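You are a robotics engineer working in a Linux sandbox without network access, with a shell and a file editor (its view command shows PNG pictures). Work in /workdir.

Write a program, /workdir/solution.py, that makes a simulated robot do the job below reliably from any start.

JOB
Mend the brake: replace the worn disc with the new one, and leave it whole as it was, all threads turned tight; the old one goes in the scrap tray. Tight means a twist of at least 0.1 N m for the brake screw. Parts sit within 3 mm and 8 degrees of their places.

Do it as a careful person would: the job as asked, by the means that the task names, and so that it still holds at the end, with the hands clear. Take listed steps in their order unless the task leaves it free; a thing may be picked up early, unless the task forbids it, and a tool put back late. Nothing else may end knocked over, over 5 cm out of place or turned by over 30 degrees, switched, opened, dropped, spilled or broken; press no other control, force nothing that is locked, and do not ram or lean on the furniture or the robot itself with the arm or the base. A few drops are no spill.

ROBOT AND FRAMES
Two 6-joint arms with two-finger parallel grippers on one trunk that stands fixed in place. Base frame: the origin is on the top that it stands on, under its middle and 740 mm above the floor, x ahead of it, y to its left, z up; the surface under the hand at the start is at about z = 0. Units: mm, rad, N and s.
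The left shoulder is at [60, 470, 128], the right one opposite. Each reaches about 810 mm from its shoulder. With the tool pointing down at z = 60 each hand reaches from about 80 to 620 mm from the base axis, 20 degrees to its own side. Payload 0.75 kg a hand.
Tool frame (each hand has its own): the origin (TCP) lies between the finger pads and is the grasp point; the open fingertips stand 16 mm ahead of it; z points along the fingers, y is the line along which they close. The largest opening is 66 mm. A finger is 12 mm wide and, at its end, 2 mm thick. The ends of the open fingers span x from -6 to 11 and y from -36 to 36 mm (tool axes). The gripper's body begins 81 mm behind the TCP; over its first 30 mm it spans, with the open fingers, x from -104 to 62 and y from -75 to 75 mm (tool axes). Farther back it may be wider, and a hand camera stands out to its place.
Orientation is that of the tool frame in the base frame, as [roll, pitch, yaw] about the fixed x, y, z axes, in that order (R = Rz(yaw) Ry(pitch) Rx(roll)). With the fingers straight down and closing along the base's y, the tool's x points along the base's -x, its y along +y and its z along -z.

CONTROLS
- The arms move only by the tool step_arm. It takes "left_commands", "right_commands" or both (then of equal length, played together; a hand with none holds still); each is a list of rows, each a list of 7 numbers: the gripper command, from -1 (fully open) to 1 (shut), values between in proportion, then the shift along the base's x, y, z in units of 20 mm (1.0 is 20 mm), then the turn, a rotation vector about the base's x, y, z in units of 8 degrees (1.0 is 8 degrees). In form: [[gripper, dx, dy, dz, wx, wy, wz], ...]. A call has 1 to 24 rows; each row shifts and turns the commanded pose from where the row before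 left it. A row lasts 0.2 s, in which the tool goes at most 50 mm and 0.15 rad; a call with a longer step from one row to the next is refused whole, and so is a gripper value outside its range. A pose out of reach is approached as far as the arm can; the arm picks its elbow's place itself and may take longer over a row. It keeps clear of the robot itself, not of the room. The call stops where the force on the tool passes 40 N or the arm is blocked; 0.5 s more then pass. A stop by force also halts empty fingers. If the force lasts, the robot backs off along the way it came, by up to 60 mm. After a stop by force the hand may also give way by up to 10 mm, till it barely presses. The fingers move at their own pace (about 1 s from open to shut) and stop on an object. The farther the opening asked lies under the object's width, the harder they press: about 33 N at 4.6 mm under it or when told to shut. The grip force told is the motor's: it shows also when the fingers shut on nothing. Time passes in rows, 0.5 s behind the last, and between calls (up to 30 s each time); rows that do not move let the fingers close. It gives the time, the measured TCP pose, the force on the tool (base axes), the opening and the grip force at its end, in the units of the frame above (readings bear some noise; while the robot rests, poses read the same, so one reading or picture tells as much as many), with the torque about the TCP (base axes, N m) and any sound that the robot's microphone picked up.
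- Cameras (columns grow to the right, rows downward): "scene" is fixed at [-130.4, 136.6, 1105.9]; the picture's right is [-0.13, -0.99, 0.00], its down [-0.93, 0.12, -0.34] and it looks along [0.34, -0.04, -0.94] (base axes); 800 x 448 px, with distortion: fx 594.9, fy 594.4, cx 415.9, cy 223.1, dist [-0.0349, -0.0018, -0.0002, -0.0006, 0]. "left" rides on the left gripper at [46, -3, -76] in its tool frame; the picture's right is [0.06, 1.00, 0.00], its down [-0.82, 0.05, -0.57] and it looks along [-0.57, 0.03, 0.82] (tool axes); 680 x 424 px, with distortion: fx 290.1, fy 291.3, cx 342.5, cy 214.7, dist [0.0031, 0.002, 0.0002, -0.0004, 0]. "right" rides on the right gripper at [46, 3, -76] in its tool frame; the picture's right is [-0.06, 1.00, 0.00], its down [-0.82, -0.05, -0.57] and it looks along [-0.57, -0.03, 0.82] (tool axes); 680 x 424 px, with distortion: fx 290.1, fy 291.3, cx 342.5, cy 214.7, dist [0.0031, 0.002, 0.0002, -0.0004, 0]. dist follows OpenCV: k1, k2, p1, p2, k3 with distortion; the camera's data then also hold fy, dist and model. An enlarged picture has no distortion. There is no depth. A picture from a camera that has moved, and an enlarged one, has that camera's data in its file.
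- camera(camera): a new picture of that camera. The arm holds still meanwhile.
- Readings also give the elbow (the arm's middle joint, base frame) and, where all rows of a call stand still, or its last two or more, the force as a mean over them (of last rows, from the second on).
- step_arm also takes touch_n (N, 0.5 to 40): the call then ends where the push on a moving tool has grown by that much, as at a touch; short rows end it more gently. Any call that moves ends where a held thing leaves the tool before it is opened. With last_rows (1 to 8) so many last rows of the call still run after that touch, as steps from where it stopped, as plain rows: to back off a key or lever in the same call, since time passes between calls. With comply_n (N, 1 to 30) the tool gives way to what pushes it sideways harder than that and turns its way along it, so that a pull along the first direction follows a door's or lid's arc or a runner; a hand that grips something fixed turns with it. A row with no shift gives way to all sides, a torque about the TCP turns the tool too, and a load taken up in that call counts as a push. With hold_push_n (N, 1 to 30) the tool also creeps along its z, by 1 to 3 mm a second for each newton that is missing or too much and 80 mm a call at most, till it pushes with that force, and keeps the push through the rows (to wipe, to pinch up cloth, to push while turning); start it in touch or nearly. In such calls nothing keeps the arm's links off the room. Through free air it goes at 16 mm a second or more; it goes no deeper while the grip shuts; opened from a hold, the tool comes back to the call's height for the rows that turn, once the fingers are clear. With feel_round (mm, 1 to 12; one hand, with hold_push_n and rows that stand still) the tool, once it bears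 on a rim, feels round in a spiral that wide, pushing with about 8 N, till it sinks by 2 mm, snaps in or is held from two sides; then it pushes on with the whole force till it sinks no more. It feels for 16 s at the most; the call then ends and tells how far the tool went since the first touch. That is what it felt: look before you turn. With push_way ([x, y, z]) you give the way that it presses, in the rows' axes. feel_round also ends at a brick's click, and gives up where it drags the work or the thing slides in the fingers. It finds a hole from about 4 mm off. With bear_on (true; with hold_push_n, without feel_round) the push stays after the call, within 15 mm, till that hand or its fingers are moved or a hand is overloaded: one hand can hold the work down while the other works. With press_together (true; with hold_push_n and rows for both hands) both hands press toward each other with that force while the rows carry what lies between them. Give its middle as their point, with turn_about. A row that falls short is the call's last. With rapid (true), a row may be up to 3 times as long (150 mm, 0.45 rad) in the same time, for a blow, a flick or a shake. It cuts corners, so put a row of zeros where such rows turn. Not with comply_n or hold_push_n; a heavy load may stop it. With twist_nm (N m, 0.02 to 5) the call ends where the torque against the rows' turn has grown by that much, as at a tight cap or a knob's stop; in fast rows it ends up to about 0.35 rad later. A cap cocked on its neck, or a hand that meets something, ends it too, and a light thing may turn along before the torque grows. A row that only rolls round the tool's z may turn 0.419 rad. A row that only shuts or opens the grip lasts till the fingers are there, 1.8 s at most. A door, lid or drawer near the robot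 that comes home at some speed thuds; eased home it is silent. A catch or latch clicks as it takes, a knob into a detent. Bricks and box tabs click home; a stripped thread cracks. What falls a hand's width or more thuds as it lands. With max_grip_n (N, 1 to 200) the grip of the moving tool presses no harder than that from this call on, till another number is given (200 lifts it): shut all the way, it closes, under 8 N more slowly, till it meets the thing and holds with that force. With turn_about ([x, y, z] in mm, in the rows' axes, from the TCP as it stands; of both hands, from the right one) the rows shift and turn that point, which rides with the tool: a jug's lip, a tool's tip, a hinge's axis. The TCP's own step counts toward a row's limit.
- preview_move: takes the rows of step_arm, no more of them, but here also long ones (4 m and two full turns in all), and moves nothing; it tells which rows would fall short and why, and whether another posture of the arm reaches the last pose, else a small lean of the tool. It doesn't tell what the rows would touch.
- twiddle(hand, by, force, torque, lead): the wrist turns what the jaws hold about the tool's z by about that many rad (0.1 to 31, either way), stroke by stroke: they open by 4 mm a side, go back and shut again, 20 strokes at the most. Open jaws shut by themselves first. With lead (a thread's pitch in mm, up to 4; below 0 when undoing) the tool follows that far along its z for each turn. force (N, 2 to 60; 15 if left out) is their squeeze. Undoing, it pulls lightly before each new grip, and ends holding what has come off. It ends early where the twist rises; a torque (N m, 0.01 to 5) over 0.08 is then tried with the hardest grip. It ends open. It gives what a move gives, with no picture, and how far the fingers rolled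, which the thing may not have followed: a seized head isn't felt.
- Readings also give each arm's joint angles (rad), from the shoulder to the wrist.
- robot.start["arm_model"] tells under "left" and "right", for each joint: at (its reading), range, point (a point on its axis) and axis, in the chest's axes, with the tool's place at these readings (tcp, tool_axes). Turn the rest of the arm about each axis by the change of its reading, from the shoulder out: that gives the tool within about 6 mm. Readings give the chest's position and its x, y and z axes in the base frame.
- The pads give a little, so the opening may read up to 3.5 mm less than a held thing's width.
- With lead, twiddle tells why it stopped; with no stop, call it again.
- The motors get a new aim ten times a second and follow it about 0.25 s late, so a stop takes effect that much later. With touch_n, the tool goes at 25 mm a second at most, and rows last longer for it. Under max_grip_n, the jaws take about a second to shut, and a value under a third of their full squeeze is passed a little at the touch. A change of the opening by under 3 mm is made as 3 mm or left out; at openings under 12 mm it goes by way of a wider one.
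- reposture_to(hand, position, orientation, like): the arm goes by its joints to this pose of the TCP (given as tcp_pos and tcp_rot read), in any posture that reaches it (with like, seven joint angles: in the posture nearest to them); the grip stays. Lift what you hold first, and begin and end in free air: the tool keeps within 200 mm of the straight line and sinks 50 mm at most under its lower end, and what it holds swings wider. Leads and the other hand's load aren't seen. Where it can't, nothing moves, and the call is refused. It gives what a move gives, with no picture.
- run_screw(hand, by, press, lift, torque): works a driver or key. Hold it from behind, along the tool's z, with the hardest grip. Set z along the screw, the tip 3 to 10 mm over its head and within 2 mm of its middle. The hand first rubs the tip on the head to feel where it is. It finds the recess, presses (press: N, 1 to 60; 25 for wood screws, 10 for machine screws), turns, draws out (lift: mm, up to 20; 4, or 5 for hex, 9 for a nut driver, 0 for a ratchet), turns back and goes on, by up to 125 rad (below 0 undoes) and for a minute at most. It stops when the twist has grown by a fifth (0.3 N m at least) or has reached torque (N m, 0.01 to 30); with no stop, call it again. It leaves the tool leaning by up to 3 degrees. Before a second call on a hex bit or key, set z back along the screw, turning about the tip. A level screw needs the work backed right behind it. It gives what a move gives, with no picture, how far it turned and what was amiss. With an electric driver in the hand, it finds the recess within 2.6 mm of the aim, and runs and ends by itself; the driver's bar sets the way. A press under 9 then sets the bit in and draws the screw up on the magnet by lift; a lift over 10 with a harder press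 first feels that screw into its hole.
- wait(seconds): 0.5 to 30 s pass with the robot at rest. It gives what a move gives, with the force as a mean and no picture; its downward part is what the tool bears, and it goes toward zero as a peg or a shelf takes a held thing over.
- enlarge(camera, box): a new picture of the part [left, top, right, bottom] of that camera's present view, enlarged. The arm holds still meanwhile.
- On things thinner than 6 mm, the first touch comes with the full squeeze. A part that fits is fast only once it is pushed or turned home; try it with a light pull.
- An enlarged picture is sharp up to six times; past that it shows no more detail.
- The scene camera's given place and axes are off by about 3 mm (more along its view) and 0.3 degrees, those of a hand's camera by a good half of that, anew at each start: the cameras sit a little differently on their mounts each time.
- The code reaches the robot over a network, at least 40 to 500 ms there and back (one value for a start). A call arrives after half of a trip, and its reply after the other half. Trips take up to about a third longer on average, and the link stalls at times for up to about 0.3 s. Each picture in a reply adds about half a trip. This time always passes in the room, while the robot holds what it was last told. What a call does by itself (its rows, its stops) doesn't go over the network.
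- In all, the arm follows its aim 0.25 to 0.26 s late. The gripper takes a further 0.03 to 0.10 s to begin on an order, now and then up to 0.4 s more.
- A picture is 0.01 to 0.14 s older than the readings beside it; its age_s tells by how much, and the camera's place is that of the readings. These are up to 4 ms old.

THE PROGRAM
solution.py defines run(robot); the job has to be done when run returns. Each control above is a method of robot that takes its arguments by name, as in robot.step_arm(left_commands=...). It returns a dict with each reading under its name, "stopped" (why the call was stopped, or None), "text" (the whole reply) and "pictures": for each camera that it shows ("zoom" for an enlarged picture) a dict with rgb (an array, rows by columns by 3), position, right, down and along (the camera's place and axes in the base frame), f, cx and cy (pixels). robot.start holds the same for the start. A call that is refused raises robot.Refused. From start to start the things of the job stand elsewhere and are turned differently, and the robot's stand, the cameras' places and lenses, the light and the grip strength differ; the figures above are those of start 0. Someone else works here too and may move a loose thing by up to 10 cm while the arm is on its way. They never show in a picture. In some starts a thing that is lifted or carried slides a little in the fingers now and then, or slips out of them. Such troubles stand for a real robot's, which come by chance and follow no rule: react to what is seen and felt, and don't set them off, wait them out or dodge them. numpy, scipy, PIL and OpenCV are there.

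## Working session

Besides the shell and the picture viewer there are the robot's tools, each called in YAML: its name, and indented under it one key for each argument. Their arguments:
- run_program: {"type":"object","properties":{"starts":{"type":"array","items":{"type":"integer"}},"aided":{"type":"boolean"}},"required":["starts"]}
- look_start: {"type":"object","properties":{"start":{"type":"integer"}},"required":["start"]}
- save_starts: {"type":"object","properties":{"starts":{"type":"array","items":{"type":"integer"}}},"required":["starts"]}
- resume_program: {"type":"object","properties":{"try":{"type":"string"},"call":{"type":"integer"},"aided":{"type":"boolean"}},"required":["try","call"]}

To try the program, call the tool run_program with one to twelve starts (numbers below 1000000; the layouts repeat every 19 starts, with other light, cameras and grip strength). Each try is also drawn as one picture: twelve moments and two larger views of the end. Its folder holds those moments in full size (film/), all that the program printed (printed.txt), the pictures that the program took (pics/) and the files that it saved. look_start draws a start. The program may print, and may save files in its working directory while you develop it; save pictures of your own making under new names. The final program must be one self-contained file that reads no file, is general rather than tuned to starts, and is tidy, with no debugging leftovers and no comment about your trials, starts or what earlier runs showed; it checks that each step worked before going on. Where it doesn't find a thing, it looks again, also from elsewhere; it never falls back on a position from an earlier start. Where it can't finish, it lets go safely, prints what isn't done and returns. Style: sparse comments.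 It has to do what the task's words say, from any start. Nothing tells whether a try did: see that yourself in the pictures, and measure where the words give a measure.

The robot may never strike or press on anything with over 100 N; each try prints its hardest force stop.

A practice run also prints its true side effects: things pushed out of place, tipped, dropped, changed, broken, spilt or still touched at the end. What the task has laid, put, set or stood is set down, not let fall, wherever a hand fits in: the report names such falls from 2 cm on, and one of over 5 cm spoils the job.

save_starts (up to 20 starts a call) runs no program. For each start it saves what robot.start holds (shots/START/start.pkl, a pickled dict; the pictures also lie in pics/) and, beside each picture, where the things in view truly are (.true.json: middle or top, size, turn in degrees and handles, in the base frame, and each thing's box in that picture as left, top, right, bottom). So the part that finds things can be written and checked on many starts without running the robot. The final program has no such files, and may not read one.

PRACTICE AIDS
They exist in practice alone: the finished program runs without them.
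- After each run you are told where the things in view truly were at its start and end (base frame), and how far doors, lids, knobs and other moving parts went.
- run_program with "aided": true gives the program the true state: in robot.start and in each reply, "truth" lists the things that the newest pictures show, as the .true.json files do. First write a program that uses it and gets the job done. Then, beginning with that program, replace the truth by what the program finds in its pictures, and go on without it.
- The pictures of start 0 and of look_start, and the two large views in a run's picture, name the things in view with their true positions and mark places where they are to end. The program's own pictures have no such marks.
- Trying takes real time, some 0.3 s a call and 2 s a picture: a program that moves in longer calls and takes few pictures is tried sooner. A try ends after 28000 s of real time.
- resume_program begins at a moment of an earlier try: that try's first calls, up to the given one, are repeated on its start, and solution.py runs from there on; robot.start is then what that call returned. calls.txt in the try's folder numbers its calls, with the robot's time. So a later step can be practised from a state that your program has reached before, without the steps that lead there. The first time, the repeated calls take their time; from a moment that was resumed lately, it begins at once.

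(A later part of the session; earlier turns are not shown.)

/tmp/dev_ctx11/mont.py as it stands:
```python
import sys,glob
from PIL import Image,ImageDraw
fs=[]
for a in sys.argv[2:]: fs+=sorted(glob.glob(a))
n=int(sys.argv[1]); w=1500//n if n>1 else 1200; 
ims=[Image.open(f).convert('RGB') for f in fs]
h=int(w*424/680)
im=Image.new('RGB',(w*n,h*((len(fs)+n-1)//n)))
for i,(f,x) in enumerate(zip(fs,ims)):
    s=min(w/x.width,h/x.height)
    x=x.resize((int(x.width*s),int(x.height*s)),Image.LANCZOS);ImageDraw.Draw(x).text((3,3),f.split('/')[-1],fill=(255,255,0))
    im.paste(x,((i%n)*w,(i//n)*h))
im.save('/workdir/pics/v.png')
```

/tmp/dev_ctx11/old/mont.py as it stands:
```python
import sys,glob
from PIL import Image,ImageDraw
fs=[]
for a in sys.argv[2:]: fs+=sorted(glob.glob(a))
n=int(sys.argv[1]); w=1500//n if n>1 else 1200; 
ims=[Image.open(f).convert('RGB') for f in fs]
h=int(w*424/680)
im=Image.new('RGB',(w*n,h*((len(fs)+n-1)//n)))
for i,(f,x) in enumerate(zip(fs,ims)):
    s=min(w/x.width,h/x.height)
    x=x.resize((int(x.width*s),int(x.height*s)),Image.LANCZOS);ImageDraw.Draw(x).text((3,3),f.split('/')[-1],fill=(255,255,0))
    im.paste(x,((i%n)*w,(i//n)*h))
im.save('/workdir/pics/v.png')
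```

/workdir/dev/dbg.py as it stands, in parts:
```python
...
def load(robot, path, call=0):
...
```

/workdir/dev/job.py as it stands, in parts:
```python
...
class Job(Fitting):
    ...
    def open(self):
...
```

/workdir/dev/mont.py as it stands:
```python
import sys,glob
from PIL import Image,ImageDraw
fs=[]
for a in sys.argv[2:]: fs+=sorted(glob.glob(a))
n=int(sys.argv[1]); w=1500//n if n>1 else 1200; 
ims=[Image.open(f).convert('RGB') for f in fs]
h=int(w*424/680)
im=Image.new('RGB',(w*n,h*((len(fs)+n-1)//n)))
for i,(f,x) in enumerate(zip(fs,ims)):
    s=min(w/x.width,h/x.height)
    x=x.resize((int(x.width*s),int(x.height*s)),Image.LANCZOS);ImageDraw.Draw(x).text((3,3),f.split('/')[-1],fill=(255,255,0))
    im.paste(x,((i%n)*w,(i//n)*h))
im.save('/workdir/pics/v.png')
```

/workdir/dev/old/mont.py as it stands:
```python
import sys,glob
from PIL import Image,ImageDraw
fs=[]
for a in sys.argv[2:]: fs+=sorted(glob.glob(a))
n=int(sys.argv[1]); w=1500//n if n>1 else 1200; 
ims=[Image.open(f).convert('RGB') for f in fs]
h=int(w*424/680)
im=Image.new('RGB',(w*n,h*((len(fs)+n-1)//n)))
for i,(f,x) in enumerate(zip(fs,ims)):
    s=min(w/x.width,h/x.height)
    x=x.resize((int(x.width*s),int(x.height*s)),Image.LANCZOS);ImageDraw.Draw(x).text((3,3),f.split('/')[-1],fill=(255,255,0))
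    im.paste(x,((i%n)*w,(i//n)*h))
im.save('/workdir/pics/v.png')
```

```bash
cd /workdir; python - <<'E'
import pickle,numpy as np
L=pickle.load(open('dev/layouts.pkl','rb'))
print(type(L)); 
for k in (L if isinstance(L,dict) else range(len(L))): print(k, L[k])
E
```

```text
<class 'dict'>
3 {'joint motor': {'name': 'joint motor', 'centre': [163.0, 96.0, 52.0], 'size': [120.0, 100.0, 104.0], 'yaw': 98.0, 'tilt': 0, 'foot_top_z': [0.0, 104.0]}, 'new disc': {'name': 'new disc', 'centre': [177.0, -72.0, 12.0], 'size': [46.0, 46.0, 8.0], 'yaw': -47.0, 'tilt': 21, 'foot_top_z': [-3.0, 27.0]}, 'pressure plate': {'name': 'pressure plate', 'centre': [163.0, 96.0, 88.0], 'size': [88.0, 50.0, 8.0], 'yaw': 98.0, 'tilt': 0, 'foot_top_z': [84.0, 92.0]}, 'green magnet housing': {'name': 'green magnet housing', 'centre': [163.0, 96.0, 102.0], 'size': [88.0, 50.0, 20.0], 'yaw': 98.0, 'tilt': 0, 'foot_top_z': [92.0, 112.0]}, 'brake screw': {'name': 'brake screw', 'centre': [158.0, 130.0, 96.0], 'size': [11.0, 11.0, 15.0], 'yaw': 98.0, 'tilt': 0, 'foot_top_z': [88.0, 103.0]}, 'scrap tray': {'name': 'scrap tray', 'centre': [113.0, 279.0, 15.0], 'size': [130.0, 110.0, 30.0], 'yaw': 111.0, 'tilt': 0, 'foot_top_z': [0.0, 30.0]}, 'starts': [3, 22], 'green hose plug': {'name': 'green hose plug', 'centre': [144.0, -642.0, 16.0], 'size': [15.0, 15.0, 40.0], 'yaw': 180.0, 'tilt': 90, 'foot_top_z': [6.0, 25.0]}, 'red hose plug': {'name': 'red hose plug', 'centre': [103.0, -642.0, 16.0], 'size': [15.0, 15.0, 40.0], 'yaw': 180.0, 'tilt': 90, 'foot_top_z': [6.0, 25.0]}}
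5 {'joint motor': {'name': 'joint motor', 'centre': [165.0, -39.0, 52.0], 'size': [120.0, 100.0, 104.0], 'yaw': -108.0, 'tilt': 0, 'foot_top_z': [0.0, 104.0]}, 'new disc': {'name': 'new disc', 'centre': [17.0, 151.0, 13.0], 'size': [46.0, 46.0, 8.0], 'yaw': -48.0, 'tilt': 0, 'foot_top_z': [9.0, 17.0]}, 'pressure plate': {'name': 'pressure plate', 'centre': [165.0, -39.0, 88.0], 'size': [88.0, 50.0, 8.0], 'yaw': -108.0, 'tilt': 0, 'foot_top_z': [84.0, 92.0]}, 'green magnet housing': {'name': 'green magnet housing', 'centre': [165.0, -39.0, 102.0], 'size': [88.0, 50.0, 20.0], 'yaw': -108.0, 'tilt': 0, 'foot_top_z': [92.0, 112.0]}, 'cross screwdriver': {'name': 'cross screwdriver', 'centre': [153.0, 212.0, 24.0], 'size': [204.0, 34.0, 31.0], 'yaw': -82.0, 'tilt': 0, 'foot_top_z': [9.0, 40.0], 'handles': [[145.0, 268.0, 24.0]]}, 'red hose plug': {'name': 'red hose plug', 'centre': [97.0, 642.0, 16.0], 'size': [15.0, 15.0, 40.0], 'yaw': 0.0, 'tilt': 90, 'foot_top_z': [6.0, 25.0]}, 'brake leaflet': {'name': 'brake leaflet', 'centre': [383.0, -84.0, 133.0], 'size': [420.0, 193.0, 265.0], 'yaw': -83.0, 'tilt': 0, 'foot_top_z': [0.0, 265.0]}, 'scrap tray': {'name': 'scrap tray', 'centre': [48.0, -288.0, 15.0], 'size': [130.0, 110.0, 30.0], 'yaw': -90.0, 'tilt': 0, 'foot_top_z': [0.0, 30.0]}, 'hose chart': {'name': 'hose chart', 'centre': [417.0, 870.0, 133.0], 'size': [420.0, 193.0, 265.0], 'yaw': -90.0, 'tilt': 0, 'foot_top_z': [0.0, 265.0], 'box': [523, 0, 690, 230]}, 'starts': [5002, 5, 100, 4242], 'green hose plug': {'name': 'green hose plug', 'centre': [56.0, 642.0, 16.0], 'size': [15.0, 15.0, 40.0], 'yaw': 0.0, 'tilt': 90, 'foot_top_z': [6.0, 25.0]}, 'blue hose plug': {'name': 'blue hose plug', 'centre': [15.0, 642.0, 16.0], 'size': [15.0, 15.0, 40.0], 'yaw': 0.0, 'tilt': 90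, 'foot_top_z': [6.0, 25.0]}}
8 {'joint motor': {'name': 'joint motor', 'centre': [151.0, -54.0, 52.0], 'size': [120.0, 100.0, 104.0], 'yaw': -131.0, 'tilt': 0, 'foot_top_z': [0.0, 104.0]}, 'new disc': {'name': 'new disc', 'centre': [25.0, 151.0, 13.0], 'size': [46.0, 46.0, 8.0], 'yaw': 39.0, 'tilt': 0, 'foot_top_z': [9.0, 17.0]}, 'green magnet housing': {'name': 'green magnet housing', 'centre': [151.0, -54.0, 102.0], 'size': [88.0, 50.0, 20.0], 'yaw': -131.0, 'tilt': 0, 'foot_top_z': [92.0, 112.0]}, 'scrap tray': {'name': 'scrap tray', 'centre': [71.0, -281.0, 15.0], 'size': [130.0, 110.0, 30.0], 'yaw': -80.0, 'tilt': 0, 'foot_top_z': [0.0, 30.0]}, 'brake leaflet': {'name': 'brake leaflet', 'centre': [439.0, -62.0, 133.0], 'size': [420.0, 193.0, 265.0], 'yaw': -92.0, 'tilt': 0, 'foot_top_z': [0.0, 265.0], 'box': [-6, 16, 92, 186]}, 'cross screwdriver': {'name': 'cross screwdriver', 'centre': [203.0, 186.0, 24.0], 'size': [204.0, 34.0, 31.0], 'yaw': -89.0, 'tilt': 0, 'foot_top_z': [9.0, 40.0], 'handles': [[202.0, 242.0, 24.0]]}, 'starts': [8]}
17 {'joint motor': {'name': 'joint motor', 'centre': [179.0, -75.0, 52.0], 'size': [120.0, 100.0, 104.0], 'yaw': -58.0, 'tilt': 0, 'foot_top_z': [0.0, 104.0]}, 'new disc': {'name': 'new disc', 'centre': [12.0, 89.0, 9.0], 'size': [46.0, 46.0, 8.0], 'yaw': -27.0, 'tilt': 14, 'foot_top_z': [-1.0, 19.0]}, 'pressure plate': {'name': 'pressure plate', 'centre': [179.0, -75.0, 88.0], 'size': [88.0, 50.0, 8.0], 'yaw': -58.0, 'tilt': 0, 'foot_top_z': [84.0, 92.0]}, 'green magnet housing': {'name': 'green magnet housing', 'centre': [179.0, -75.0, 102.0], 'size': [88.0, 50.0, 20.0], 'yaw': -58.0, 'tilt': 0, 'foot_top_z': [92.0, 112.0]}, 'brake screw': {'name': 'brake screw', 'centre': [197.0, -104.0, 96.0], 'size': [11.0, 11.0, 15.0], 'yaw':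 -58.0, 'tilt': 0, 'foot_top_z': [88.0, 103.0]}, 'scrap tray': {'name': 'scrap tray', 'centre': [122.0, -278.0, 15.0], 'size': [130.0, 110.0, 30.0], 'yaw': -94.0, 'tilt': 0, 'foot_top_z': [0.0, 30.0]}, 'cross screwdriver': {'name': 'cross screwdriver', 'centre': [223.0, 231.0, 24.0], 'size': [204.0, 34.0, 31.0], 'yaw': -88.0, 'tilt': 0, 'foot_top_z': [9.0, 40.0], 'handles': [[221.0, 287.0, 24.0]]}, 'repair board': {'name': 'repair board', 'centre': [143.0, 228.0, 9.0], 'size': [240.0, 260.0, 17.0], 'yaw': -88.0, 'tilt': 0, 'foot_top_z': [0.0, 17.0], 'box': [4, -3, 237, 22]}, 'green hose plug': {'name': 'green hose plug', 'centre': [106.0, 692.0, 16.0], 'size': [15.0, 15.0, 40.0], 'yaw': 0.0, 'tilt': 90, 'foot_top_z': [6.0, 25.0]}, 'starts': [17, 777, 90210], 'red hose plug': {'name': 'red hose plug', 'centre': [147.0, 692.0, 16.0], 'size': [15.0, 15.0, 40.0], 'yaw': 0.0, 'tilt': 90, 'foot_top_z': [6.0, 25.0]}, 'blue hose plug': {'name': 'blue hose plug', 'centre': [65.0, 692.0, 16.0], 'size': [15.0, 15.0, 40.0], 'yaw': 0.0, 'tilt': 90, 'foot_top_z': [6.0, 25.0]}, 'worn disc': {'name': 'worn disc', 'centre': [179.0, -75.0, 80.0], 'size': [46.0, 46.0, 8.0], 'yaw': -58.0, 'tilt': 0, 'foot_top_z': [76.0, 84.0]}, 'brake leaflet': {'name': 'brake leaflet', 'centre': [429.0, -27.0, 133.0], 'size': [420.0, 193.0, 265.0], 'yaw': -95.0, 'tilt': 0, 'foot_top_z': [0.0, 265.0], 'box': [-5, 76, 137, 318]}}
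13 {'joint motor': {'name': 'joint motor', 'centre': [144.0, -50.0, 52.0], 'size': [120.0, 100.0, 104.0], 'yaw': -112.0, 'tilt': 0, 'foot_top_z': [0.0, 104.0]}, 'new disc': {'name': 'new disc', 'centre': [92.0, 244.0, 13.0], 'size': [46.0, 46.0, 8.0], 'yaw': 177.0, 'tilt': 0, 'foot_top_z': [9.0, 17.0]}, 'pressure plate': {'name': 'pressure plate', 'centre': [144.0, -50.0, 88.0], 'size': [88.0, 50.0, 8.0], 'yaw': -112.0, 'tilt': 0, 'foot_top_z': [84.0, 92.0]}, 'green magnet housing': {'name': 'green magnet housing', 'centre': [144.0, -50.0, 102.0], 'size': [88.0, 50.0, 20.0], 'yaw': -112.0, 'tilt': 0, 'foot_top_z': [92.0, 112.0]}, 'cross screwdriver': {'name': 'cross screwdriver', 'centre': [217.0, 234.0, 24.0], 'size': [204.0, 34.0, 31.0], 'yaw': -93.0, 'tilt': 0, 'foot_top_z': [9.0, 40.0], 'handles': [[220.0, 290.0, 24.0]]}, 'scrap tray': {'name': 'scrap tray', 'centre': [114.0, -243.0, 15.0], 'size': [130.0, 110.0, 30.0], 'yaw': -78.0, 'tilt': 0, 'foot_top_z': [0.0, 30.0]}, 'red hose plug': {'name': 'red hose plug', 'centre': [147.0, 692.0, 16.0], 'size': [15.0, 15.0, 40.0], 'yaw': 0.0, 'tilt': 90, 'foot_top_z': [6.0, 25.0]}, 'starts': [314159, 13, 1001, 123456], 'brake screw': {'name': 'brake screw', 'centre': [131.0, -82.0, 96.0], 'size': [11.0, 11.0, 15.0], 'yaw': -112.0, 'tilt': 0, 'foot_top_z': [88.0, 103.0]}, 'repair board': {'name': 'repair board', 'centre': [137.0, 238.0, 9.0], 'size': [240.0, 260.0, 17.0], 'yaw': -93.0, 'tilt': 0, 'foot_top_z': [0.0, 17.0]}, 'green hose plug': {'name': 'green hose plug', 'centre': [106.0, 692.0, 16.0], 'size': [15.0, 15.0, 40.0], 'yaw': 0.0, 'tilt': 90, 'foot_top_z': [6.0, 25.0]}, 'blue hose plug': {'name': 'blue hose plug', 'centre': [65.0, 692.0, 16.0], 'size': [15.0, 15.0, 40.0], 'yaw': 0.0, 'tilt': 90, 'foot_top_z': [6.0,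 25.0]}}
2 {'joint motor': {'name': 'joint motor', 'centre': [189.0, -62.0, 52.0], 'size': [120.0, 100.0, 104.0], 'yaw': -55.0, 'tilt': 0, 'foot_top_z': [0.0, 104.0]}, 'new disc': {'name': 'new disc', 'centre': [77.0, 192.0, 13.0], 'size': [46.0, 46.0, 8.0], 'yaw': -90.0, 'tilt': 0, 'foot_top_z': [9.0, 17.0]}, 'pressure plate': {'name': 'pressure plate', 'centre': [189.0, -62.0, 88.0], 'size': [88.0, 50.0, 8.0], 'yaw': -55.0, 'tilt': 0, 'foot_top_z': [84.0, 92.0]}, 'green magnet housing': {'name': 'green magnet housing', 'centre': [189.0, -62.0, 102.0], 'size': [88.0, 50.0, 20.0], 'yaw': -55.0, 'tilt': 0, 'foot_top_z': [92.0, 112.0]}, 'brake screw': {'name': 'brake screw', 'centre': [208.0, -89.0, 96.0], 'size': [11.0, 11.0, 15.0], 'yaw': -55.0, 'tilt': 0, 'foot_top_z': [88.0, 103.0]}, 'cross screwdriver': {'name': 'cross screwdriver', 'centre': [231.0, 270.0, 24.0], 'size': [204.0, 34.0, 31.0], 'yaw': -74.0, 'tilt': 0, 'foot_top_z': [9.0, 40.0], 'handles': [[215.0, 324.0, 24.0]]}, 'scrap tray': {'name': 'scrap tray', 'centre': [137.0, -269.0, 15.0], 'size': [130.0, 110.0, 30.0], 'yaw': -99.0, 'tilt': 0, 'foot_top_z': [0.0, 30.0]}, 'repair board': {'name': 'repair board', 'centre': [154.0, 248.0, 9.0], 'size': [240.0, 260.0, 17.0], 'yaw': -74.0, 'tilt': 0, 'foot_top_z': [0.0, 17.0]}, 'red hose plug': {'name': 'red hose plug', 'centre': [147.0, 692.0, 16.0], 'size': [15.0, 15.0, 40.0], 'yaw': 0.0, 'tilt': 90, 'foot_top_z': [6.0, 25.0]}, 'green hose plug': {'name': 'green hose plug', 'centre': [106.0, 692.0, 16.0], 'size': [15.0, 15.0, 40.0], 'yaw': 0.0, 'tilt': 90, 'foot_top_z': [6.0, 25.0]}, 'blue hose plug': {'name': 'blue hose plug', 'centre': [65.0, 692.0, 16.0], 'size': [15.0, 15.0, 40.0], 'yaw': 0.0, 'tilt': 90, 'foot_top_z': [6.0, 25.0]}, 'starts': [21, 2], 'worn disc':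 {'name': 'worn disc', 'centre': [189.0, -62.0, 80.0], 'size': [46.0, 46.0, 8.0], 'yaw': -55.0, 'tilt': 0, 'foot_top_z': [76.0, 84.0]}}
9 {'joint motor': {'name': 'joint motor', 'centre': [171.0, -14.0, 52.0], 'size': [120.0, 100.0, 104.0], 'yaw': -129.0, 'tilt': 0, 'foot_top_z': [0.0, 104.0], 'box': [277, -1, 323, 26]}, 'new disc': {'name': 'new disc', 'centre': [82.0, 196.0, 13.0], 'size': [46.0, 46.0, 8.0], 'yaw': 149.0, 'tilt': 0, 'foot_top_z': [9.0, 17.0]}, 'pressure plate': {'name': 'pressure plate', 'centre': [171.0, -14.0, 88.0], 'size': [88.0, 50.0, 8.0], 'yaw': -129.0, 'tilt': 0, 'foot_top_z': [84.0, 92.0]}, 'green magnet housing': {'name': 'green magnet housing', 'centre': [171.0, -14.0, 102.0], 'size': [88.0, 50.0, 20.0], 'yaw': -129.0, 'tilt': 0, 'foot_top_z': [92.0, 112.0]}, 'brake screw': {'name': 'brake screw', 'centre': [149.0, -40.0, 96.0], 'size': [11.0, 11.0, 15.0], 'yaw': -129.0, 'tilt': 0, 'foot_top_z': [88.0, 103.0]}, 'worn disc': {'name': 'worn disc', 'centre': [171.0, -14.0, 80.0], 'size': [46.0, 46.0, 8.0], 'yaw': -129.0, 'tilt': 0, 'foot_top_z': [76.0, 84.0]}, 'brake leaflet': {'name': 'brake leaflet', 'centre': [446.0, -2.0, 133.0], 'size': [420.0, 193.0, 265.0], 'yaw': -82.0, 'tilt': 0, 'foot_top_z': [0.0, 265.0], 'box': [46, 113, 531, 432]}, 'scrap tray': {'name': 'scrap tray', 'centre': [132.0, -247.0, 15.0], 'size': [130.0, 110.0, 30.0], 'yaw': -94.0, 'tilt': 0, 'foot_top_z': [0.0, 30.0]}, 'cross screwdriver': {'name': 'cross screwdriver', 'centre': [224.0, 246.0, 24.0], 'size': [204.0, 34.0, 31.0], 'yaw': -85.0, 'tilt': 0, 'foot_top_z': [9.0, 40.0], 'handles': [[219.0, 302.0, 24.0]], 'box': [462, -3, 690, 25]}, 'repair board': {'name': 'repair board', 'centre': [145.0, 239.0, 9.0], 'size': [240.0, 260.0, 17.0], 'yaw': -85.0, 'tilt': 0, 'foot_top_z':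 [0.0, 17.0], 'box': [433, -3, 690, 75]}, 'starts': [9]}
14 {'joint motor': {'name': 'joint motor', 'centre': [143.0, 27.0, 52.0], 'size': [120.0, 100.0, 104.0], 'yaw': 100.0, 'tilt': 0, 'foot_top_z': [0.0, 104.0]}, 'new disc': {'name': 'new disc', 'centre': [267.0, -206.0, 4.0], 'size': [46.0, 46.0, 8.0], 'yaw': 119.0, 'tilt': 0, 'foot_top_z': [0.0, 8.0]}, 'pressure plate': {'name': 'pressure plate', 'centre': [143.0, 27.0, 88.0], 'size': [88.0, 50.0, 8.0], 'yaw': 100.0, 'tilt': 0, 'foot_top_z': [84.0, 92.0]}, 'green magnet housing': {'name': 'green magnet housing', 'centre': [143.0, 27.0, 102.0], 'size': [88.0, 50.0, 20.0], 'yaw': 100.0, 'tilt': 0, 'foot_top_z': [92.0, 112.0]}, 'brake screw': {'name': 'brake screw', 'centre': [137.0, 60.0, 96.0], 'size': [11.0, 11.0, 15.0], 'yaw': 100.0, 'tilt': 0, 'foot_top_z': [88.0, 103.0]}, 'yellow hose plug': {'name': 'yellow hose plug', 'centre': [226.0, -642.0, 16.0], 'size': [15.0, 15.0, 40.0], 'yaw': 180.0, 'tilt': 90, 'foot_top_z': [6.0, 25.0]}, 'blue hose plug': {'name': 'blue hose plug', 'centre': [185.0, -642.0, 16.0], 'size': [15.0, 15.0, 40.0], 'yaw': 180.0, 'tilt': 90, 'foot_top_z': [6.0, 25.0]}, 'green hose plug': {'name': 'green hose plug', 'centre': [144.0, -642.0, 16.0], 'size': [15.0, 15.0, 40.0], 'yaw': 180.0, 'tilt': 90, 'foot_top_z': [6.0, 25.0]}, 'red hose plug': {'name': 'red hose plug', 'centre': [103.0, -642.0, 16.0], 'size': [15.0, 15.0, 40.0], 'yaw': 180.0, 'tilt': 90, 'foot_top_z': [6.0, 25.0]}, 'scrap tray': {'name': 'scrap tray', 'centre': [141.0, 290.0, 15.0], 'size': [130.0, 110.0, 30.0], 'yaw': 113.0, 'tilt': 0, 'foot_top_z': [0.0, 30.0]}, 'repair board': {'name': 'repair board', 'centre': [85.0, -229.0, 9.0], 'size': [240.0, 260.0, 17.0], 'yaw': 92.0, 'tilt': 0, 'foot_top_z': [0.0, 17.0]}, 'starts':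 [888, 14]}
11 {'joint motor': {'name': 'joint motor', 'centre': [240.0, -23.0, 52.0], 'size': [120.0, 100.0, 104.0], 'yaw': -45.0, 'tilt': 0, 'foot_top_z': [0.0, 104.0], 'box': [209, -1, 390, 97]}, 'new disc': {'name': 'new disc', 'centre': [97.0, 243.0, 13.0], 'size': [46.0, 46.0, 8.0], 'yaw': 160.0, 'tilt': 0, 'foot_top_z': [9.0, 17.0]}, 'pressure plate': {'name': 'pressure plate', 'centre': [240.0, -23.0, 88.0], 'size': [88.0, 50.0, 8.0], 'yaw': -45.0, 'tilt': 0, 'foot_top_z': [84.0, 92.0]}, 'green magnet housing': {'name': 'green magnet housing', 'centre': [240.0, -23.0, 102.0], 'size': [88.0, 50.0, 20.0], 'yaw': -45.0, 'tilt': 0, 'foot_top_z': [92.0, 112.0], 'box': [237, -1, 334, 65]}, 'brake screw': {'name': 'brake screw', 'centre': [264.0, -47.0, 96.0], 'size': [11.0, 11.0, 15.0], 'yaw': -45.0, 'tilt': 0, 'foot_top_z': [88.0, 103.0], 'box': [243, 37, 262, 57]}, 'brake leaflet': {'name': 'brake leaflet', 'centre': [443.0, -17.0, 133.0], 'size': [420.0, 193.0, 265.0], 'yaw': -87.0, 'tilt': 0, 'foot_top_z': [0.0, 265.0], 'box': [41, 119, 562, 432]}, 'cross screwdriver': {'name': 'cross screwdriver', 'centre': [232.0, 262.0, 24.0], 'size': [204.0, 34.0, 31.0], 'yaw': -81.0, 'tilt': 0, 'foot_top_z': [9.0, 40.0], 'handles': [[223.0, 317.0, 24.0]], 'box': [517, -3, 690, 24]}, 'repair board': {'name': 'repair board', 'centre': [153.0, 249.0, 9.0], 'size': [240.0, 260.0, 17.0], 'yaw': -81.0, 'tilt': 0, 'foot_top_z': [0.0, 17.0], 'box': [481, -3, 690, 84]}, 'scrap tray': {'name': 'scrap tray', 'centre': [112.0, -242.0, 15.0], 'size': [130.0, 110.0, 30.0], 'yaw': -67.0, 'tilt': 0, 'foot_top_z': [0.0, 30.0]}, 'starts': [11]}
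< truncated 1268 characters > 83.0, 'tilt': 0, 'foot_top_z': [0.0, 30.0]}, 'cross screwdriver': {'name': 'cross screwdriver', 'centre': [88.0, -208.0, 24.0], 'size': [204.0, 34.0, 31.0], 'yaw': 69.0, 'tilt': 0, 'foot_top_z': [9.0, 40.0], 'handles': [[68.0, -261.0, 24.0]]}, 'starts': [6, 31337]}
0 {'joint motor': {'name': 'joint motor', 'centre': [146.0, -77.0, 52.0], 'size': [120.0, 100.0, 104.0], 'yaw': -109.0, 'tilt': 0, 'foot_top_z': [0.0, 104.0]}, 'new disc': {'name': 'new disc', 'centre': [15.0, 154.0, 13.0], 'size': [46.0, 46.0, 8.0], 'yaw': -54.0, 'tilt': 0, 'foot_top_z': [9.0, 17.0]}, 'pressure plate': {'name': 'pressure plate', 'centre': [146.0, -77.0, 88.0], 'size': [88.0, 50.0, 8.0], 'yaw': -109.0, 'tilt': 0, 'foot_top_z': [84.0, 92.0]}, 'green magnet housing': {'name': 'green magnet housing', 'centre': [146.0, -77.0, 102.0], 'size': [88.0, 50.0, 20.0], 'yaw': -109.0, 'tilt': 0, 'foot_top_z': [92.0, 112.0]}, 'cross screwdriver': {'name': 'cross screwdriver', 'centre': [205.0, 261.0, 24.0], 'size': [204.0, 34.0, 31.0], 'yaw': -78.0, 'tilt': 0, 'foot_top_z': [9.0, 40.0], 'handles': [[193.0, 316.0, 24.0]]}, 'scrap tray': {'name': 'scrap tray', 'centre': [114.0, -255.0, 15.0], 'size': [130.0, 110.0, 30.0], 'yaw': -97.0, 'tilt': 0, 'foot_top_z': [0.0, 30.0]}, 'starts': [19, 0], 'brake screw': {'name': 'brake screw', 'centre': [135.0, -110.0, 96.0], 'size': [11.0, 11.0, 15.0], 'yaw': -109.0, 'tilt': 0, 'foot_top_z': [88.0, 103.0]}, 'repair board': {'name': 'repair board', 'centre': [127.0, 245.0, 9.0], 'size': [240.0, 260.0, 17.0], 'yaw': -78.0, 'tilt': 0, 'foot_top_z': [0.0, 17.0]}}
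10 {'joint motor': {'name': 'joint motor', 'centre': [130.0, 51.0, 52.0], 'size': [120.0, 100.0, 104.0], 'yaw': 68.0, 'tilt': 0, 'foot_top_z': [0.0, 104.0]}, 'new disc': {'name': 'new disc', 'centre': [60.0, -206.0, 13.0], 'size': [46.0, 46.0, 8.0], 'yaw': 176.0, 'tilt': 0, 'foot_top_z': [9.0, 17.0]}, 'pressure plate': {'name': 'pressure plate', 'centre': [130.0, 51.0, 88.0], 'size': [88.0, 50.0, 8.0], 'yaw': 68.0, 'tilt': 0, 'foot_top_z': [84.0, 92.0]}, 'green magnet housing': {'name': 'green magnet housing', 'centre': [130.0, 51.0, 102.0], 'size': [88.0, 50.0, 20.0], 'yaw': 68.0, 'tilt': 0, 'foot_top_z': [92.0, 112.0]}, 'brake screw': {'name': 'brake screw', 'centre': [143.0, 82.0, 96.0], 'size': [11.0, 11.0, 15.0], 'yaw': 68.0, 'tilt': 0, 'foot_top_z': [88.0, 103.0]}, 'scrap tray': {'name': 'scrap tray', 'centre': [88.0, 235.0, 15.0], 'size': [130.0, 110.0, 30.0], 'yaw': 85.0, 'tilt': 0, 'foot_top_z': [0.0, 30.0]}, 'starts': [2024, 10, 999999], 'yellow hose plug': {'name': 'yellow hose plug', 'centre': [176.0, -692.0, 16.0], 'size': [15.0, 15.0, 40.0], 'yaw': 180.0, 'tilt': 90, 'foot_top_z': [6.0, 25.0]}, 'blue hose plug': {'name': 'blue hose plug', 'centre': [135.0, -692.0, 16.0], 'size': [15.0, 15.0, 40.0], 'yaw': 180.0, 'tilt': 90, 'foot_top_z': [6.0, 25.0]}, 'green hose plug': {'name': 'green hose plug', 'centre': [94.0, -692.0, 16.0], 'size': [15.0, 15.0, 40.0], 'yaw': 180.0, 'tilt': 90, 'foot_top_z': [6.0, 25.0]}}
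1 {'joint motor': {'name': 'joint motor', 'centre': [253.0, -59.0, 52.0], 'size': [120.0, 100.0, 104.0], 'yaw': -100.0, 'tilt': 0, 'foot_top_z': [0.0, 104.0], 'box': [103, -2, 256, 42]}, 'new disc': {'name': 'new disc', 'centre': [9.0, 98.0, 10.0], 'size': [46.0, 46.0, 8.0], 'yaw': -153.0, 'tilt': 15, 'foot_top_z': [-1.0, 21.0]}, 'pressure plate': {'name': 'pressure plate', 'centre': [253.0, -59.0, 88.0], 'size': [88.0, 50.0, 8.0], 'yaw': -100.0, 'tilt': 0, 'foot_top_z': [84.0, 92.0]}, 'green magnet housing': {'name': 'green magnet housing', 'centre': [253.0, -59.0, 102.0], 'size': [88.0, 50.0, 20.0], 'yaw': -100.0, 'tilt': 0, 'foot_top_z': [92.0, 112.0]}, 'brake screw': {'name': 'brake screw', 'centre': [248.0, -93.0, 96.0], 'size': [11.0, 11.0, 15.0], 'yaw': -100.0, 'tilt': 0, 'foot_top_z': [88.0, 103.0]}, 'scrap tray': {'name': 'scrap tray', 'centre': [133.0, -247.0, 15.0], 'size': [130.0, 110.0, 30.0], 'yaw': -110.0, 'tilt': 0, 'foot_top_z': [0.0, 30.0]}, 'cross screwdriver': {'name': 'cross screwdriver', 'centre': [205.0, 253.0, 24.0], 'size': [204.0, 34.0, 31.0], 'yaw': -78.0, 'tilt': 0, 'foot_top_z': [9.0, 40.0], 'handles': [[193.0, 308.0, 24.0]]}, 'brake leaflet': {'name': 'brake leaflet', 'centre': [470.0, 19.0, 133.0], 'size': [420.0, 193.0, 265.0], 'yaw': -83.0, 'tilt': 0, 'foot_top_z': [0.0, 265.0], 'box': [-7, 89, 629, 433]}, 'repair board': {'name': 'repair board', 'centre': [127.0, 236.0, 9.0], 'size': [240.0, 260.0, 17.0], 'yaw': -78.0, 'tilt': 0, 'foot_top_z': [0.0, 17.0]}, 'starts': [272727, 20, 1]}
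7 {'joint motor': {'name': 'joint motor', 'centre': [144.0, 2.0, 52.0], 'size': [120.0, 100.0, 104.0], 'yaw': -140.0, 'tilt': 0, 'foot_top_z': [0.0, 104.0]}, 'new disc': {'name': 'new disc', 'centre': [39.0, 188.0, 13.0], 'size': [46.0, 46.0, 8.0], 'yaw': 161.0, 'tilt': 0, 'foot_top_z': [9.0, 17.0]}, 'pressure plate': {'name': 'pressure plate', 'centre': [144.0, 2.0, 88.0], 'size': [88.0, 50.0, 8.0], 'yaw': -140.0, 'tilt': 0, 'foot_top_z': [84.0, 92.0]}, 'green magnet housing': {'name': 'green magnet housing', 'centre': [144.0, 2.0, 102.0], 'size': [88.0, 50.0, 20.0], 'yaw': -140.0, 'tilt': 0, 'foot_top_z': [92.0, 112.0]}, 'brake screw': {'name': 'brake screw', 'centre': [118.0, -19.0, 96.0], 'size': [11.0, 11.0, 15.0], 'yaw': -140.0, 'tilt': 0, 'foot_top_z': [88.0, 103.0]}, 'worn disc': {'name': 'worn disc', 'centre': [144.0, 2.0, 80.0], 'size': [46.0, 46.0, 8.0], 'yaw': -140.0, 'tilt': 0, 'foot_top_z': [76.0, 84.0]}, 'brake leaflet': {'name': 'brake leaflet', 'centre': [398.0, -69.0, 133.0], 'size': [420.0, 193.0, 265.0], 'yaw': -94.0, 'tilt': 0, 'foot_top_z': [0.0, 265.0], 'box': [-7, -3, 509, 433]}, 'cross screwdriver': {'name': 'cross screwdriver', 'centre': [181.0, 246.0, 24.0], 'size': [204.0, 34.0, 31.0], 'yaw': -81.0, 'tilt': 0, 'foot_top_z': [9.0, 40.0], 'handles': [[172.0, 302.0, 24.0]]}, 'repair board': {'name': 'repair board', 'centre': [102.0, 233.0, 9.0], 'size': [240.0, 260.0, 17.0], 'yaw': -81.0, 'tilt': 0, 'foot_top_z': [0.0, 17.0]}, 'starts': [7, 70003], 'scrap tray': {'name': 'scrap tray', 'centre': [61.0, -293.0, 15.0], 'size': [130.0, 110.0, 30.0], 'yaw': -82.0, 'tilt': 0, 'foot_top_z': [0.0, 30.0]}}
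15 {'joint motor': {'name': 'joint motor', 'centre': [173.0, 19.0, 52.0], 'size': [120.0, 100.0, 104.0], 'yaw': 127.0, 'tilt': 0, 'foot_top_z': [0.0, 104.0]}, 'new disc': {'name': 'new disc', 'centre': [290.0, -154.0, 4.0], 'size': [46.0, 46.0, 8.0], 'yaw': -27.0, 'tilt': 0, 'foot_top_z': [0.0, 8.0]}, 'pressure plate': {'name': 'pressure plate', 'centre': [173.0, 19.0, 88.0], 'size': [88.0, 50.0, 8.0], 'yaw': 127.0, 'tilt': 0, 'foot_top_z': [84.0, 92.0]}, 'green magnet housing': {'name': 'green magnet housing', 'centre': [173.0, 19.0, 102.0], 'size': [88.0, 50.0, 20.0], 'yaw': 127.0, 'tilt': 0, 'foot_top_z': [92.0, 112.0]}, 'brake screw': {'name': 'brake screw', 'centre': [153.0, 46.0, 96.0], 'size': [11.0, 11.0, 15.0], 'yaw': 127.0, 'tilt': 0, 'foot_top_z': [88.0, 103.0]}, 'worn disc': {'name': 'worn disc', 'centre': [173.0, 19.0, 80.0], 'size': [46.0, 46.0, 8.0], 'yaw': 127.0, 'tilt': 0, 'foot_top_z': [76.0, 84.0]}, 'yellow hose plug': {'name': 'yellow hose plug', 'centre': [226.0, -642.0, 16.0], 'size': [15.0, 15.0, 40.0], 'yaw': 180.0, 'tilt': 90, 'foot_top_z': [6.0, 25.0]}, 'blue hose plug': {'name': 'blue hose plug', 'centre': [185.0, -642.0, 16.0], 'size': [15.0, 15.0, 40.0], 'yaw': 180.0, 'tilt': 90, 'foot_top_z': [6.0, 25.0]}, 'scrap tray': {'name': 'scrap tray', 'centre': [138.0, 289.0, 15.0], 'size': [130.0, 110.0, 30.0], 'yaw': 91.0, 'tilt': 0, 'foot_top_z': [0.0, 30.0]}, 'green hose plug': {'name': 'green hose plug', 'centre': [144.0, -642.0, 16.0], 'size': [15.0, 15.0, 40.0], 'yaw': 180.0, 'tilt': 90, 'foot_top_z': [6.0, 25.0]}, 'red hose plug': {'name': 'red hose plug', 'centre': [103.0, -642.0, 16.0], 'size': [15.0, 15.0, 40.0], 'yaw': 180.0, 'tilt': 90, 'foot_top_z': [6.0, 25.0]}, 'repair board': {'name': 'repair board', 'centre': [100.0, -246.0, 9.0], 'size':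 [240.0, 260.0, 17.0], 'yaw': 85.0, 'tilt': 0, 'foot_top_z': [0.0, 17.0]}, 'starts': [60606, 15], 'cross screwdriver': {'name': 'cross screwdriver', 'centre': [20.0, -239.0, 24.0], 'size': [204.0, 34.0, 31.0], 'yaw': 85.0, 'tilt': 0, 'foot_top_z': [9.0, 40.0], 'handles': [[16.0, -296.0, 24.0]]}}
18 {'joint motor': {'name': 'joint motor', 'centre': [112.0, 29.0, 52.0], 'size': [120.0, 100.0, 104.0], 'yaw': -92.0, 'tilt': 0, 'foot_top_z': [0.0, 104.0]}, 'new disc': {'name': 'new disc', 'centre': [265.0, 15.0, 4.0], 'size': [46.0, 46.0, 8.0], 'yaw': -145.0, 'tilt': 0, 'foot_top_z': [0.0, 8.0], 'box': [197, -1, 234, 7]}, 'pressure plate': {'name': 'pressure plate', 'centre': [112.0, 29.0, 88.0], 'size': [88.0, 50.0, 8.0], 'yaw': -92.0, 'tilt': 0, 'foot_top_z': [84.0, 92.0]}, 'green magnet housing': {'name': 'green magnet housing', 'centre': [112.0, 29.0, 102.0], 'size': [88.0, 50.0, 20.0], 'yaw': -92.0, 'tilt': 0, 'foot_top_z': [92.0, 112.0]}, 'brake screw': {'name': 'brake screw', 'centre': [111.0, -5.0, 96.0], 'size': [11.0, 11.0, 15.0], 'yaw': -92.0, 'tilt': 0, 'foot_top_z': [88.0, 103.0]}, 'worn disc': {'name': 'worn disc', 'centre': [112.0, 29.0, 80.0], 'size': [46.0, 46.0, 8.0], 'yaw': -92.0, 'tilt': 0, 'foot_top_z': [76.0, 84.0]}, 'brake leaflet': {'name': 'brake leaflet', 'centre': [450.0, -12.0, 133.0], 'size': [420.0, 193.0, 265.0], 'yaw': -101.0, 'tilt': 0, 'foot_top_z': [0.0, 265.0], 'box': [-7, 33, 420, 433]}, 'cross screwdriver': {'name': 'cross screwdriver', 'centre': [213.0, 262.0, 24.0], 'size': [204.0, 34.0, 31.0], 'yaw': -81.0, 'tilt': 0, 'foot_top_z': [9.0, 40.0], 'handles': [[205.0, 318.0, 24.0]]}, 'scrap tray': {'name': 'scrap tray', 'centre': [120.0, -241.0, 15.0], 'size': [130.0, 110.0, 30.0], 'yaw': -92.0, 'tilt': 0, 'foot_top_z': [0.0, 30.0]}, 'repair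 board': {'name': 'repair board', 'centre': [134.0, 250.0, 9.0], 'size': [240.0, 260.0, 17.0], 'yaw': -81.0, 'tilt': 0, 'foot_top_z': [0.0, 17.0], 'box': [371, -1, 450, 8]}, 'starts': [18]}
12 {'joint motor': {'name': 'joint motor', 'centre': [189.0, 84.0, 52.0], 'size': [120.0, 100.0, 104.0], 'yaw': 120.0, 'tilt': 0, 'foot_top_z': [0.0, 104.0]}, 'new disc': {'name': 'new disc', 'centre': [290.0, -132.0, 13.0], 'size': [46.0, 46.0, 8.0], 'yaw': -2.0, 'tilt': 0, 'foot_top_z': [9.0, 17.0]}, 'pressure plate': {'name': 'pressure plate', 'centre': [189.0, 84.0, 88.0], 'size': [88.0, 50.0, 8.0], 'yaw': 120.0, 'tilt': 0, 'foot_top_z': [84.0, 92.0]}, 'green magnet housing': {'name': 'green magnet housing', 'centre': [189.0, 84.0, 102.0], 'size': [88.0, 50.0, 20.0], 'yaw': 120.0, 'tilt': 0, 'foot_top_z': [92.0, 112.0]}, 'brake screw': {'name': 'brake screw', 'centre': [172.0, 113.0, 96.0], 'size': [11.0, 11.0, 15.0], 'yaw': 120.0, 'tilt': 0, 'foot_top_z': [88.0, 103.0]}, 'worn disc': {'name': 'worn disc', 'centre': [189.0, 84.0, 80.0], 'size': [46.0, 46.0, 8.0], 'yaw': 120.0, 'tilt': 0, 'foot_top_z': [76.0, 84.0]}, 'yellow hose plug': {'name': 'yellow hose plug', 'centre': [276.0, -692.0, 16.0], 'size': [15.0, 15.0, 40.0], 'yaw': 180.0, 'tilt': 90, 'foot_top_z': [6.0, 25.0]}, 'scrap tray': {'name': 'scrap tray', 'centre': [178.0, 250.0, 15.0], 'size': [130.0, 110.0, 30.0], 'yaw': 93.0, 'tilt': 0, 'foot_top_z': [0.0, 30.0]}, 'repair board': {'name': 'repair board', 'centre': [170.0, -233.0, 9.0], 'size': [240.0, 260.0, 17.0], 'yaw': 93.0, 'tilt': 0, 'foot_top_z': [0.0, 17.0]}, 'cross screwdriver': {'name': 'cross screwdriver', 'centre': [90.0, -238.0, 24.0], 'size': [204.0, 34.0, 31.0], 'yaw': 93.0, 'tilt': 0, 'foot_top_z': [9.0, 40.0], 'handles': [[93.0, -294.0, 24.0]]}, 'starts':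 [12]}
16 {'joint motor': {'name': 'joint motor', 'centre': [153.0, -14.0, 52.0], 'size': [120.0, 100.0, 104.0], 'yaw': -76.0, 'tilt': 0, 'foot_top_z': [0.0, 104.0]}, 'new disc': {'name': 'new disc', 'centre': [14.0, 98.0, 10.0], 'size': [46.0, 46.0, 8.0], 'yaw': 151.0, 'tilt': 16, 'foot_top_z': [-3.0, 22.0]}, 'pressure plate': {'name': 'pressure plate', 'centre': [153.0, -14.0, 88.0], 'size': [88.0, 50.0, 8.0], 'yaw': -76.0, 'tilt': 0, 'foot_top_z': [84.0, 92.0]}, 'green magnet housing': {'name': 'green magnet housing', 'centre': [153.0, -14.0, 102.0], 'size': [88.0, 50.0, 20.0], 'yaw': -76.0, 'tilt': 0, 'foot_top_z': [92.0, 112.0]}, 'worn disc': {'name': 'worn disc', 'centre': [153.0, -14.0, 80.0], 'size': [46.0, 46.0, 8.0], 'yaw': -76.0, 'tilt': 0, 'foot_top_z': [76.0, 84.0]}, 'brake leaflet': {'name': 'brake leaflet', 'centre': [466.0, 21.0, 133.0], 'size': [420.0, 193.0, 265.0], 'yaw': -95.0, 'tilt': 0, 'foot_top_z': [0.0, 265.0], 'box': [66, 132, 547, 432]}, 'cross screwdriver': {'name': 'cross screwdriver', 'centre': [217.0, 240.0, 24.0], 'size': [204.0, 34.0, 31.0], 'yaw': -82.0, 'tilt': 0, 'foot_top_z': [9.0, 40.0], 'handles': [[209.0, 296.0, 24.0]]}, 'repair board': {'name': 'repair board', 'centre': [138.0, 228.0, 9.0], 'size': [240.0, 260.0, 17.0], 'yaw': -82.0, 'tilt': 0, 'foot_top_z': [0.0, 17.0], 'box': [434, -3, 690, 57]}, 'scrap tray': {'name': 'scrap tray', 'centre': [120.0, -267.0, 15.0], 'size': [130.0, 110.0, 30.0], 'yaw': -111.0, 'tilt': 0, 'foot_top_z': [0.0, 30.0]}, 'starts': [16]}
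4 {'joint motor': {'name': 'joint motor', 'centre': [125.0, 18.0, 52.0], 'size': [120.0, 100.0, 104.0], 'yaw': -95.0, 'tilt': 0, 'foot_top_z': [0.0, 104.0]}, 'new disc': {'name': 'new disc', 'centre': [-32.0, 234.0, 13.0], 'size': [46.0, 46.0, 8.0], 'yaw': 162.0, 'tilt': 0, 'foot_top_z': [9.0, 17.0]}, 'pressure plate': {'name': 'pressure plate', 'centre': [125.0, 18.0, 88.0], 'size': [88.0, 50.0, 8.0], 'yaw': -95.0, 'tilt': 0, 'foot_top_z': [84.0, 92.0]}, 'green magnet housing': {'name': 'green magnet housing', 'centre': [125.0, 18.0, 102.0], 'size': [88.0, 50.0, 20.0], 'yaw': -95.0, 'tilt': 0, 'foot_top_z': [92.0, 112.0]}, 'brake screw': {'name': 'brake screw', 'centre': [122.0, -16.0, 96.0], 'size': [11.0, 11.0, 15.0], 'yaw': -95.0, 'tilt': 0, 'foot_top_z': [88.0, 103.0]}, 'brake leaflet': {'name': 'brake leaflet', 'centre': [379.0, 23.0, 133.0], 'size': [420.0, 193.0, 265.0], 'yaw': -94.0, 'tilt': 0, 'foot_top_z': [0.0, 265.0], 'box': [-7, 57, 520, 433]}, 'cross screwdriver': {'name': 'cross screwdriver', 'centre': [103.0, 225.0, 24.0], 'size': [204.0, 34.0, 31.0], 'yaw': -102.0, 'tilt': 0, 'foot_top_z': [9.0, 40.0], 'handles': [[115.0, 280.0, 24.0]]}, 'scrap tray': {'name': 'scrap tray', 'centre': [12.0, -242.0, 15.0], 'size': [130.0, 110.0, 30.0], 'yaw': -110.0, 'tilt': 0, 'foot_top_z': [0.0, 30.0]}, 'repair board': {'name': 'repair board', 'centre': [25.0, 242.0, 9.0], 'size': [240.0, 260.0, 17.0], 'yaw': -102.0, 'tilt': 0, 'foot_top_z': [0.0, 17.0]}, 'starts': [4, 515151], 'worn disc': {'name': 'worn disc', 'centre': [125.0, 18.0, 80.0], 'size': [46.0, 46.0, 8.0], 'yaw': -95.0, 'tilt': 0, 'foot_top_z': [76.0, 84.0]}}
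```

```bash
cd /workdir; grep -a "^pick\|gripping" runs/065_start{41,48,52}/log.txt runs/062_start{12,6}/log.txt | cut -c1-140; grep -n "camera\|enlarge" runs/065_start48/calls.txt | sed -n '10,16p' | cut -c1-120; awk '$2>38 && $2<50' runs/065_start48/moves.txt | cut -c1-40,150-260; ls runs/065_start48/film
```

```text
runs/065_start41/log.txt:pick right [  0. -44.] 31.526708147705016 3.3414915088814436
runs/065_start41/log.txt:  gripping [-3.1  -0.85 -2.24] [0.85 0.1  0.13] [ 7.2 -6.8 21.6]
runs/065_start41/log.txt:  gripping [0.14 0.74 1.26] [-0.09 -0.44 -0.26] [ 0.3  0.9 -1.2]
runs/065_start41/log.txt:pick right [  0. -44.] 31.526708147705016 3.3414915088814436
runs/065_start41/log.txt:  gripping [-3.83 -1.39 -3.41] [ 0.87 -0.43 -0.19] [ 8.9 -6.6 26.1]
runs/065_start41/log.txt:pick right [  0. -44.] 31.526708147705016 3.3414915088814436
runs/065_start41/log.txt:  gripping [-3.16 -1.56 -3.07] [ 0.32 -0.6   0.02] [ 9.9 -4.7 23.9]
runs/065_start41/log.txt:  gripping [-0.57 -0.09  0.5 ] [-0.07  0.02 -0.31] [-1.6 -2.4  0.4]
runs/065_start48/log.txt:pick right [ 15. -54.] 30.954915028125264 -1.6273726182303516
runs/065_start48/log.txt:  gripping [-3.4  -0.16 -2.02] [ 0.39 -0.47 -0.03] [11.9 -6.4 18.2]
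runs/065_start48/log.txt:pick right [ 15. -54.] 30.954915028125264 -1.6273726182303516
runs/065_start48/log.txt:  gripping [-0.88 -0.09 -1.47] [ 0.41 -0.02 -0.2 ] [ 7.  -1.6  3.5]
runs/065_start48/log.txt:  gripping [ 1.64 -1.08  1.55] [-0.15 -0.38 -0.52] [-0.4  0.3  3. ]
runs/065_start48/log.txt:  gripping [ 0.66  0.82 -0.65] [ 0.25 -0.8  -0.46] [-2.7 -3.5 -3.2]
runs/065_start48/log.txt:  gripping [-0.09 -0.41  1.22] [-0.19 -0.39 -0.48] [-0.6 -1.2  0.7]
runs/065_start48/log.txt:pick right [ 15. -52.] 31.05994623196639 -0.2503766250961412
runs/065_start48/log.txt:  gripping [-6.39 -2.55 -3.29] [-0.55  0.38  0.81] [19.2 -3.9 20.2]
runs/065_start48/log.txt:pick right [ 15. -54.] 30.954915028125264 -1.6273726182303516
runs/065_start48/log.txt:  gripping [-2.36 -2.74 -2.84] [ 0.48 -0.88  0.27] [14.6 -5.7 19.2]
runs/065_start52/log.txt:pick right [  0. -40.] 31.786061951567305 4.208054873806381
runs/065_start52/log.txt:  gripping [-0.89 -0.54 -0.71] [ 0.58 -0.44 -0.24] [ 1.6 -2.2  9.1]
runs/065_start52/log.txt:  gripping [-0.31 -0.68 -1.81] [-0.73 -0.14 -0.2 ] [2.8 3.4 0.9]
runs/062_start12/log.txt:pick right [  0. -14.] 33.79039052200166 10.0
runs/062_start12/log.txt:  gripping [ 0.15 -0.75  0.15] [ 0.78 -0.43 -0.27] [-0.2  0.2  2.6]
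runs/062_start12/log.txt:  gripping [-0.06  0.15  1.13] [-0.4  -0.18 -0.08] [-3.2 -4.6  0. ]
runs/062_start12/log.txt:pick right [  0. -16.] 33.621813220915 9.790762032520268
runs/062_start12/log.txt:  gripping [-0.52  0.46  0.03] [ 1.1  -0.68  0.05] [-0.7 -3.5  6.7]
runs/062_start12/log.txt:  gripping [-0.4   0.05  0.66] [-0.18 -0.28 -0.52] [-0.5 -0.8  2.4]
runs/062_start12/log.txt:  gripping [-0.11  0.46 -1.1 ] [-0.56 -0.44 -0.09] [2.8 5.1 1.6]
runs/062_start6/log.txt:pick right [  0. -14.] 33.79039052200166 10.0
runs/062_start6/log.txt:  gripping [-0.34  0.02  0.44] [ 0.91 -0.56 -0.33] [ 1.7 -0.7  0.2]
runs/062_start6/log.txt:  gripping [-10.     4.03  -0.9 ] [-0.16  0.81  1.95] [  2.6 -12.2   3.5]
runs/062_start6/log.txt:  gripping [-10.02   3.56  -1.5 ] [0.35 0.21 1.63] [  1.4 -12.5   4.9]
runs/062_start6/log.txt:  gripping [-10.34   3.47  -1.43] [-0.32 -0.22  0.92] [ -1.  -20.5   6.9]
runs/062_start6/log.txt:  gripping [-9.62  4.1  -1.4 ] [-0.44  0.19  1.02] [ -2.  -18.9   7.3]
20:20 33.4 s enlarge
23:23 40.8 s camera
26:26 43.5 s camera
37:37 59.5 s camera
38:38 59.8 s enlarge
39:39 61.3 s camera
40:40 61.6 s enlarge
r 39.2 c-q [ 3.17 -6.13  2.2   8.06  2.1ip [  12.34 -261.88  164.34] w 66.0
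r 40.7 c-q [ -3.26   3.32   1.45   3.96 1 1.1 1.8] tip [  10.3  -261.23   64.71] w 66.0
r 42.5 c-q [ 2.03 -0.44  2.51  3.56  6.2  0.6 3. ] tip [ -22.98 -259.88   39.28] w 31.0
r 43.4 c-q [  5.15 -10.62  -1.46   1.71  F [ 1.   1.7 -3. ] tip [ -25.07 -260.54   39.29] w 31.0
r 45.0 c-q [  3.38   2.41   4.34  10.24  F [ 1.6 -0.4  5.1] tip [ -39.96 -260.92   27.11] w 30.7
r 45.9 c-q [ 6.83  1.06 -3.06  2.53  1.48 0.1 3.6] tip [ -42.53 -260.57   26.26] w 30.8
r 46.8 c-q [ 27.11   6.9   -3.46  11.74 -1.68] F [11.9 -6.4 18.2] tip [ -42.96 -260.5    25.04] w 29.5
r 47.9 c-q [10.21  2.52 -3.67  2.58 -1.9 F [ 4.91 -2.34  8.57] tip [ -45.91 -260.32   23.5 ] w 22.1
r 49.6 c-q [0. 0. 0. 0. 0. 0.] q [ 1251.] tip [ -47.33 -263.15   49.46] w 0.0
00_0s.png
01_31s.png
02_60s.png
03_110s.png
04_158s.png
05_225s.png
06_319s.png
07_440s.png
08_576s.png
09_711s.png
10_740s.png
11_767s.png
```

```bash
cd /workdir; ls runs/065_start48/pics | grep png | sed -n '12,22p'; python dev/mont.py 2 runs/065_start48/pics/023_right.png runs/065_start48/pics/026_right.png runs/065_start48/film/10_740s.png runs/065_start48/film/11_767s.png
```

```text
023_zoom.png
024_zoom.png
028_right.png
031_right.png
045_scene.png
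046_zoom.png
047_scene.png
048_zoom.png
052_right.png
055_right.png
062_right.png
```

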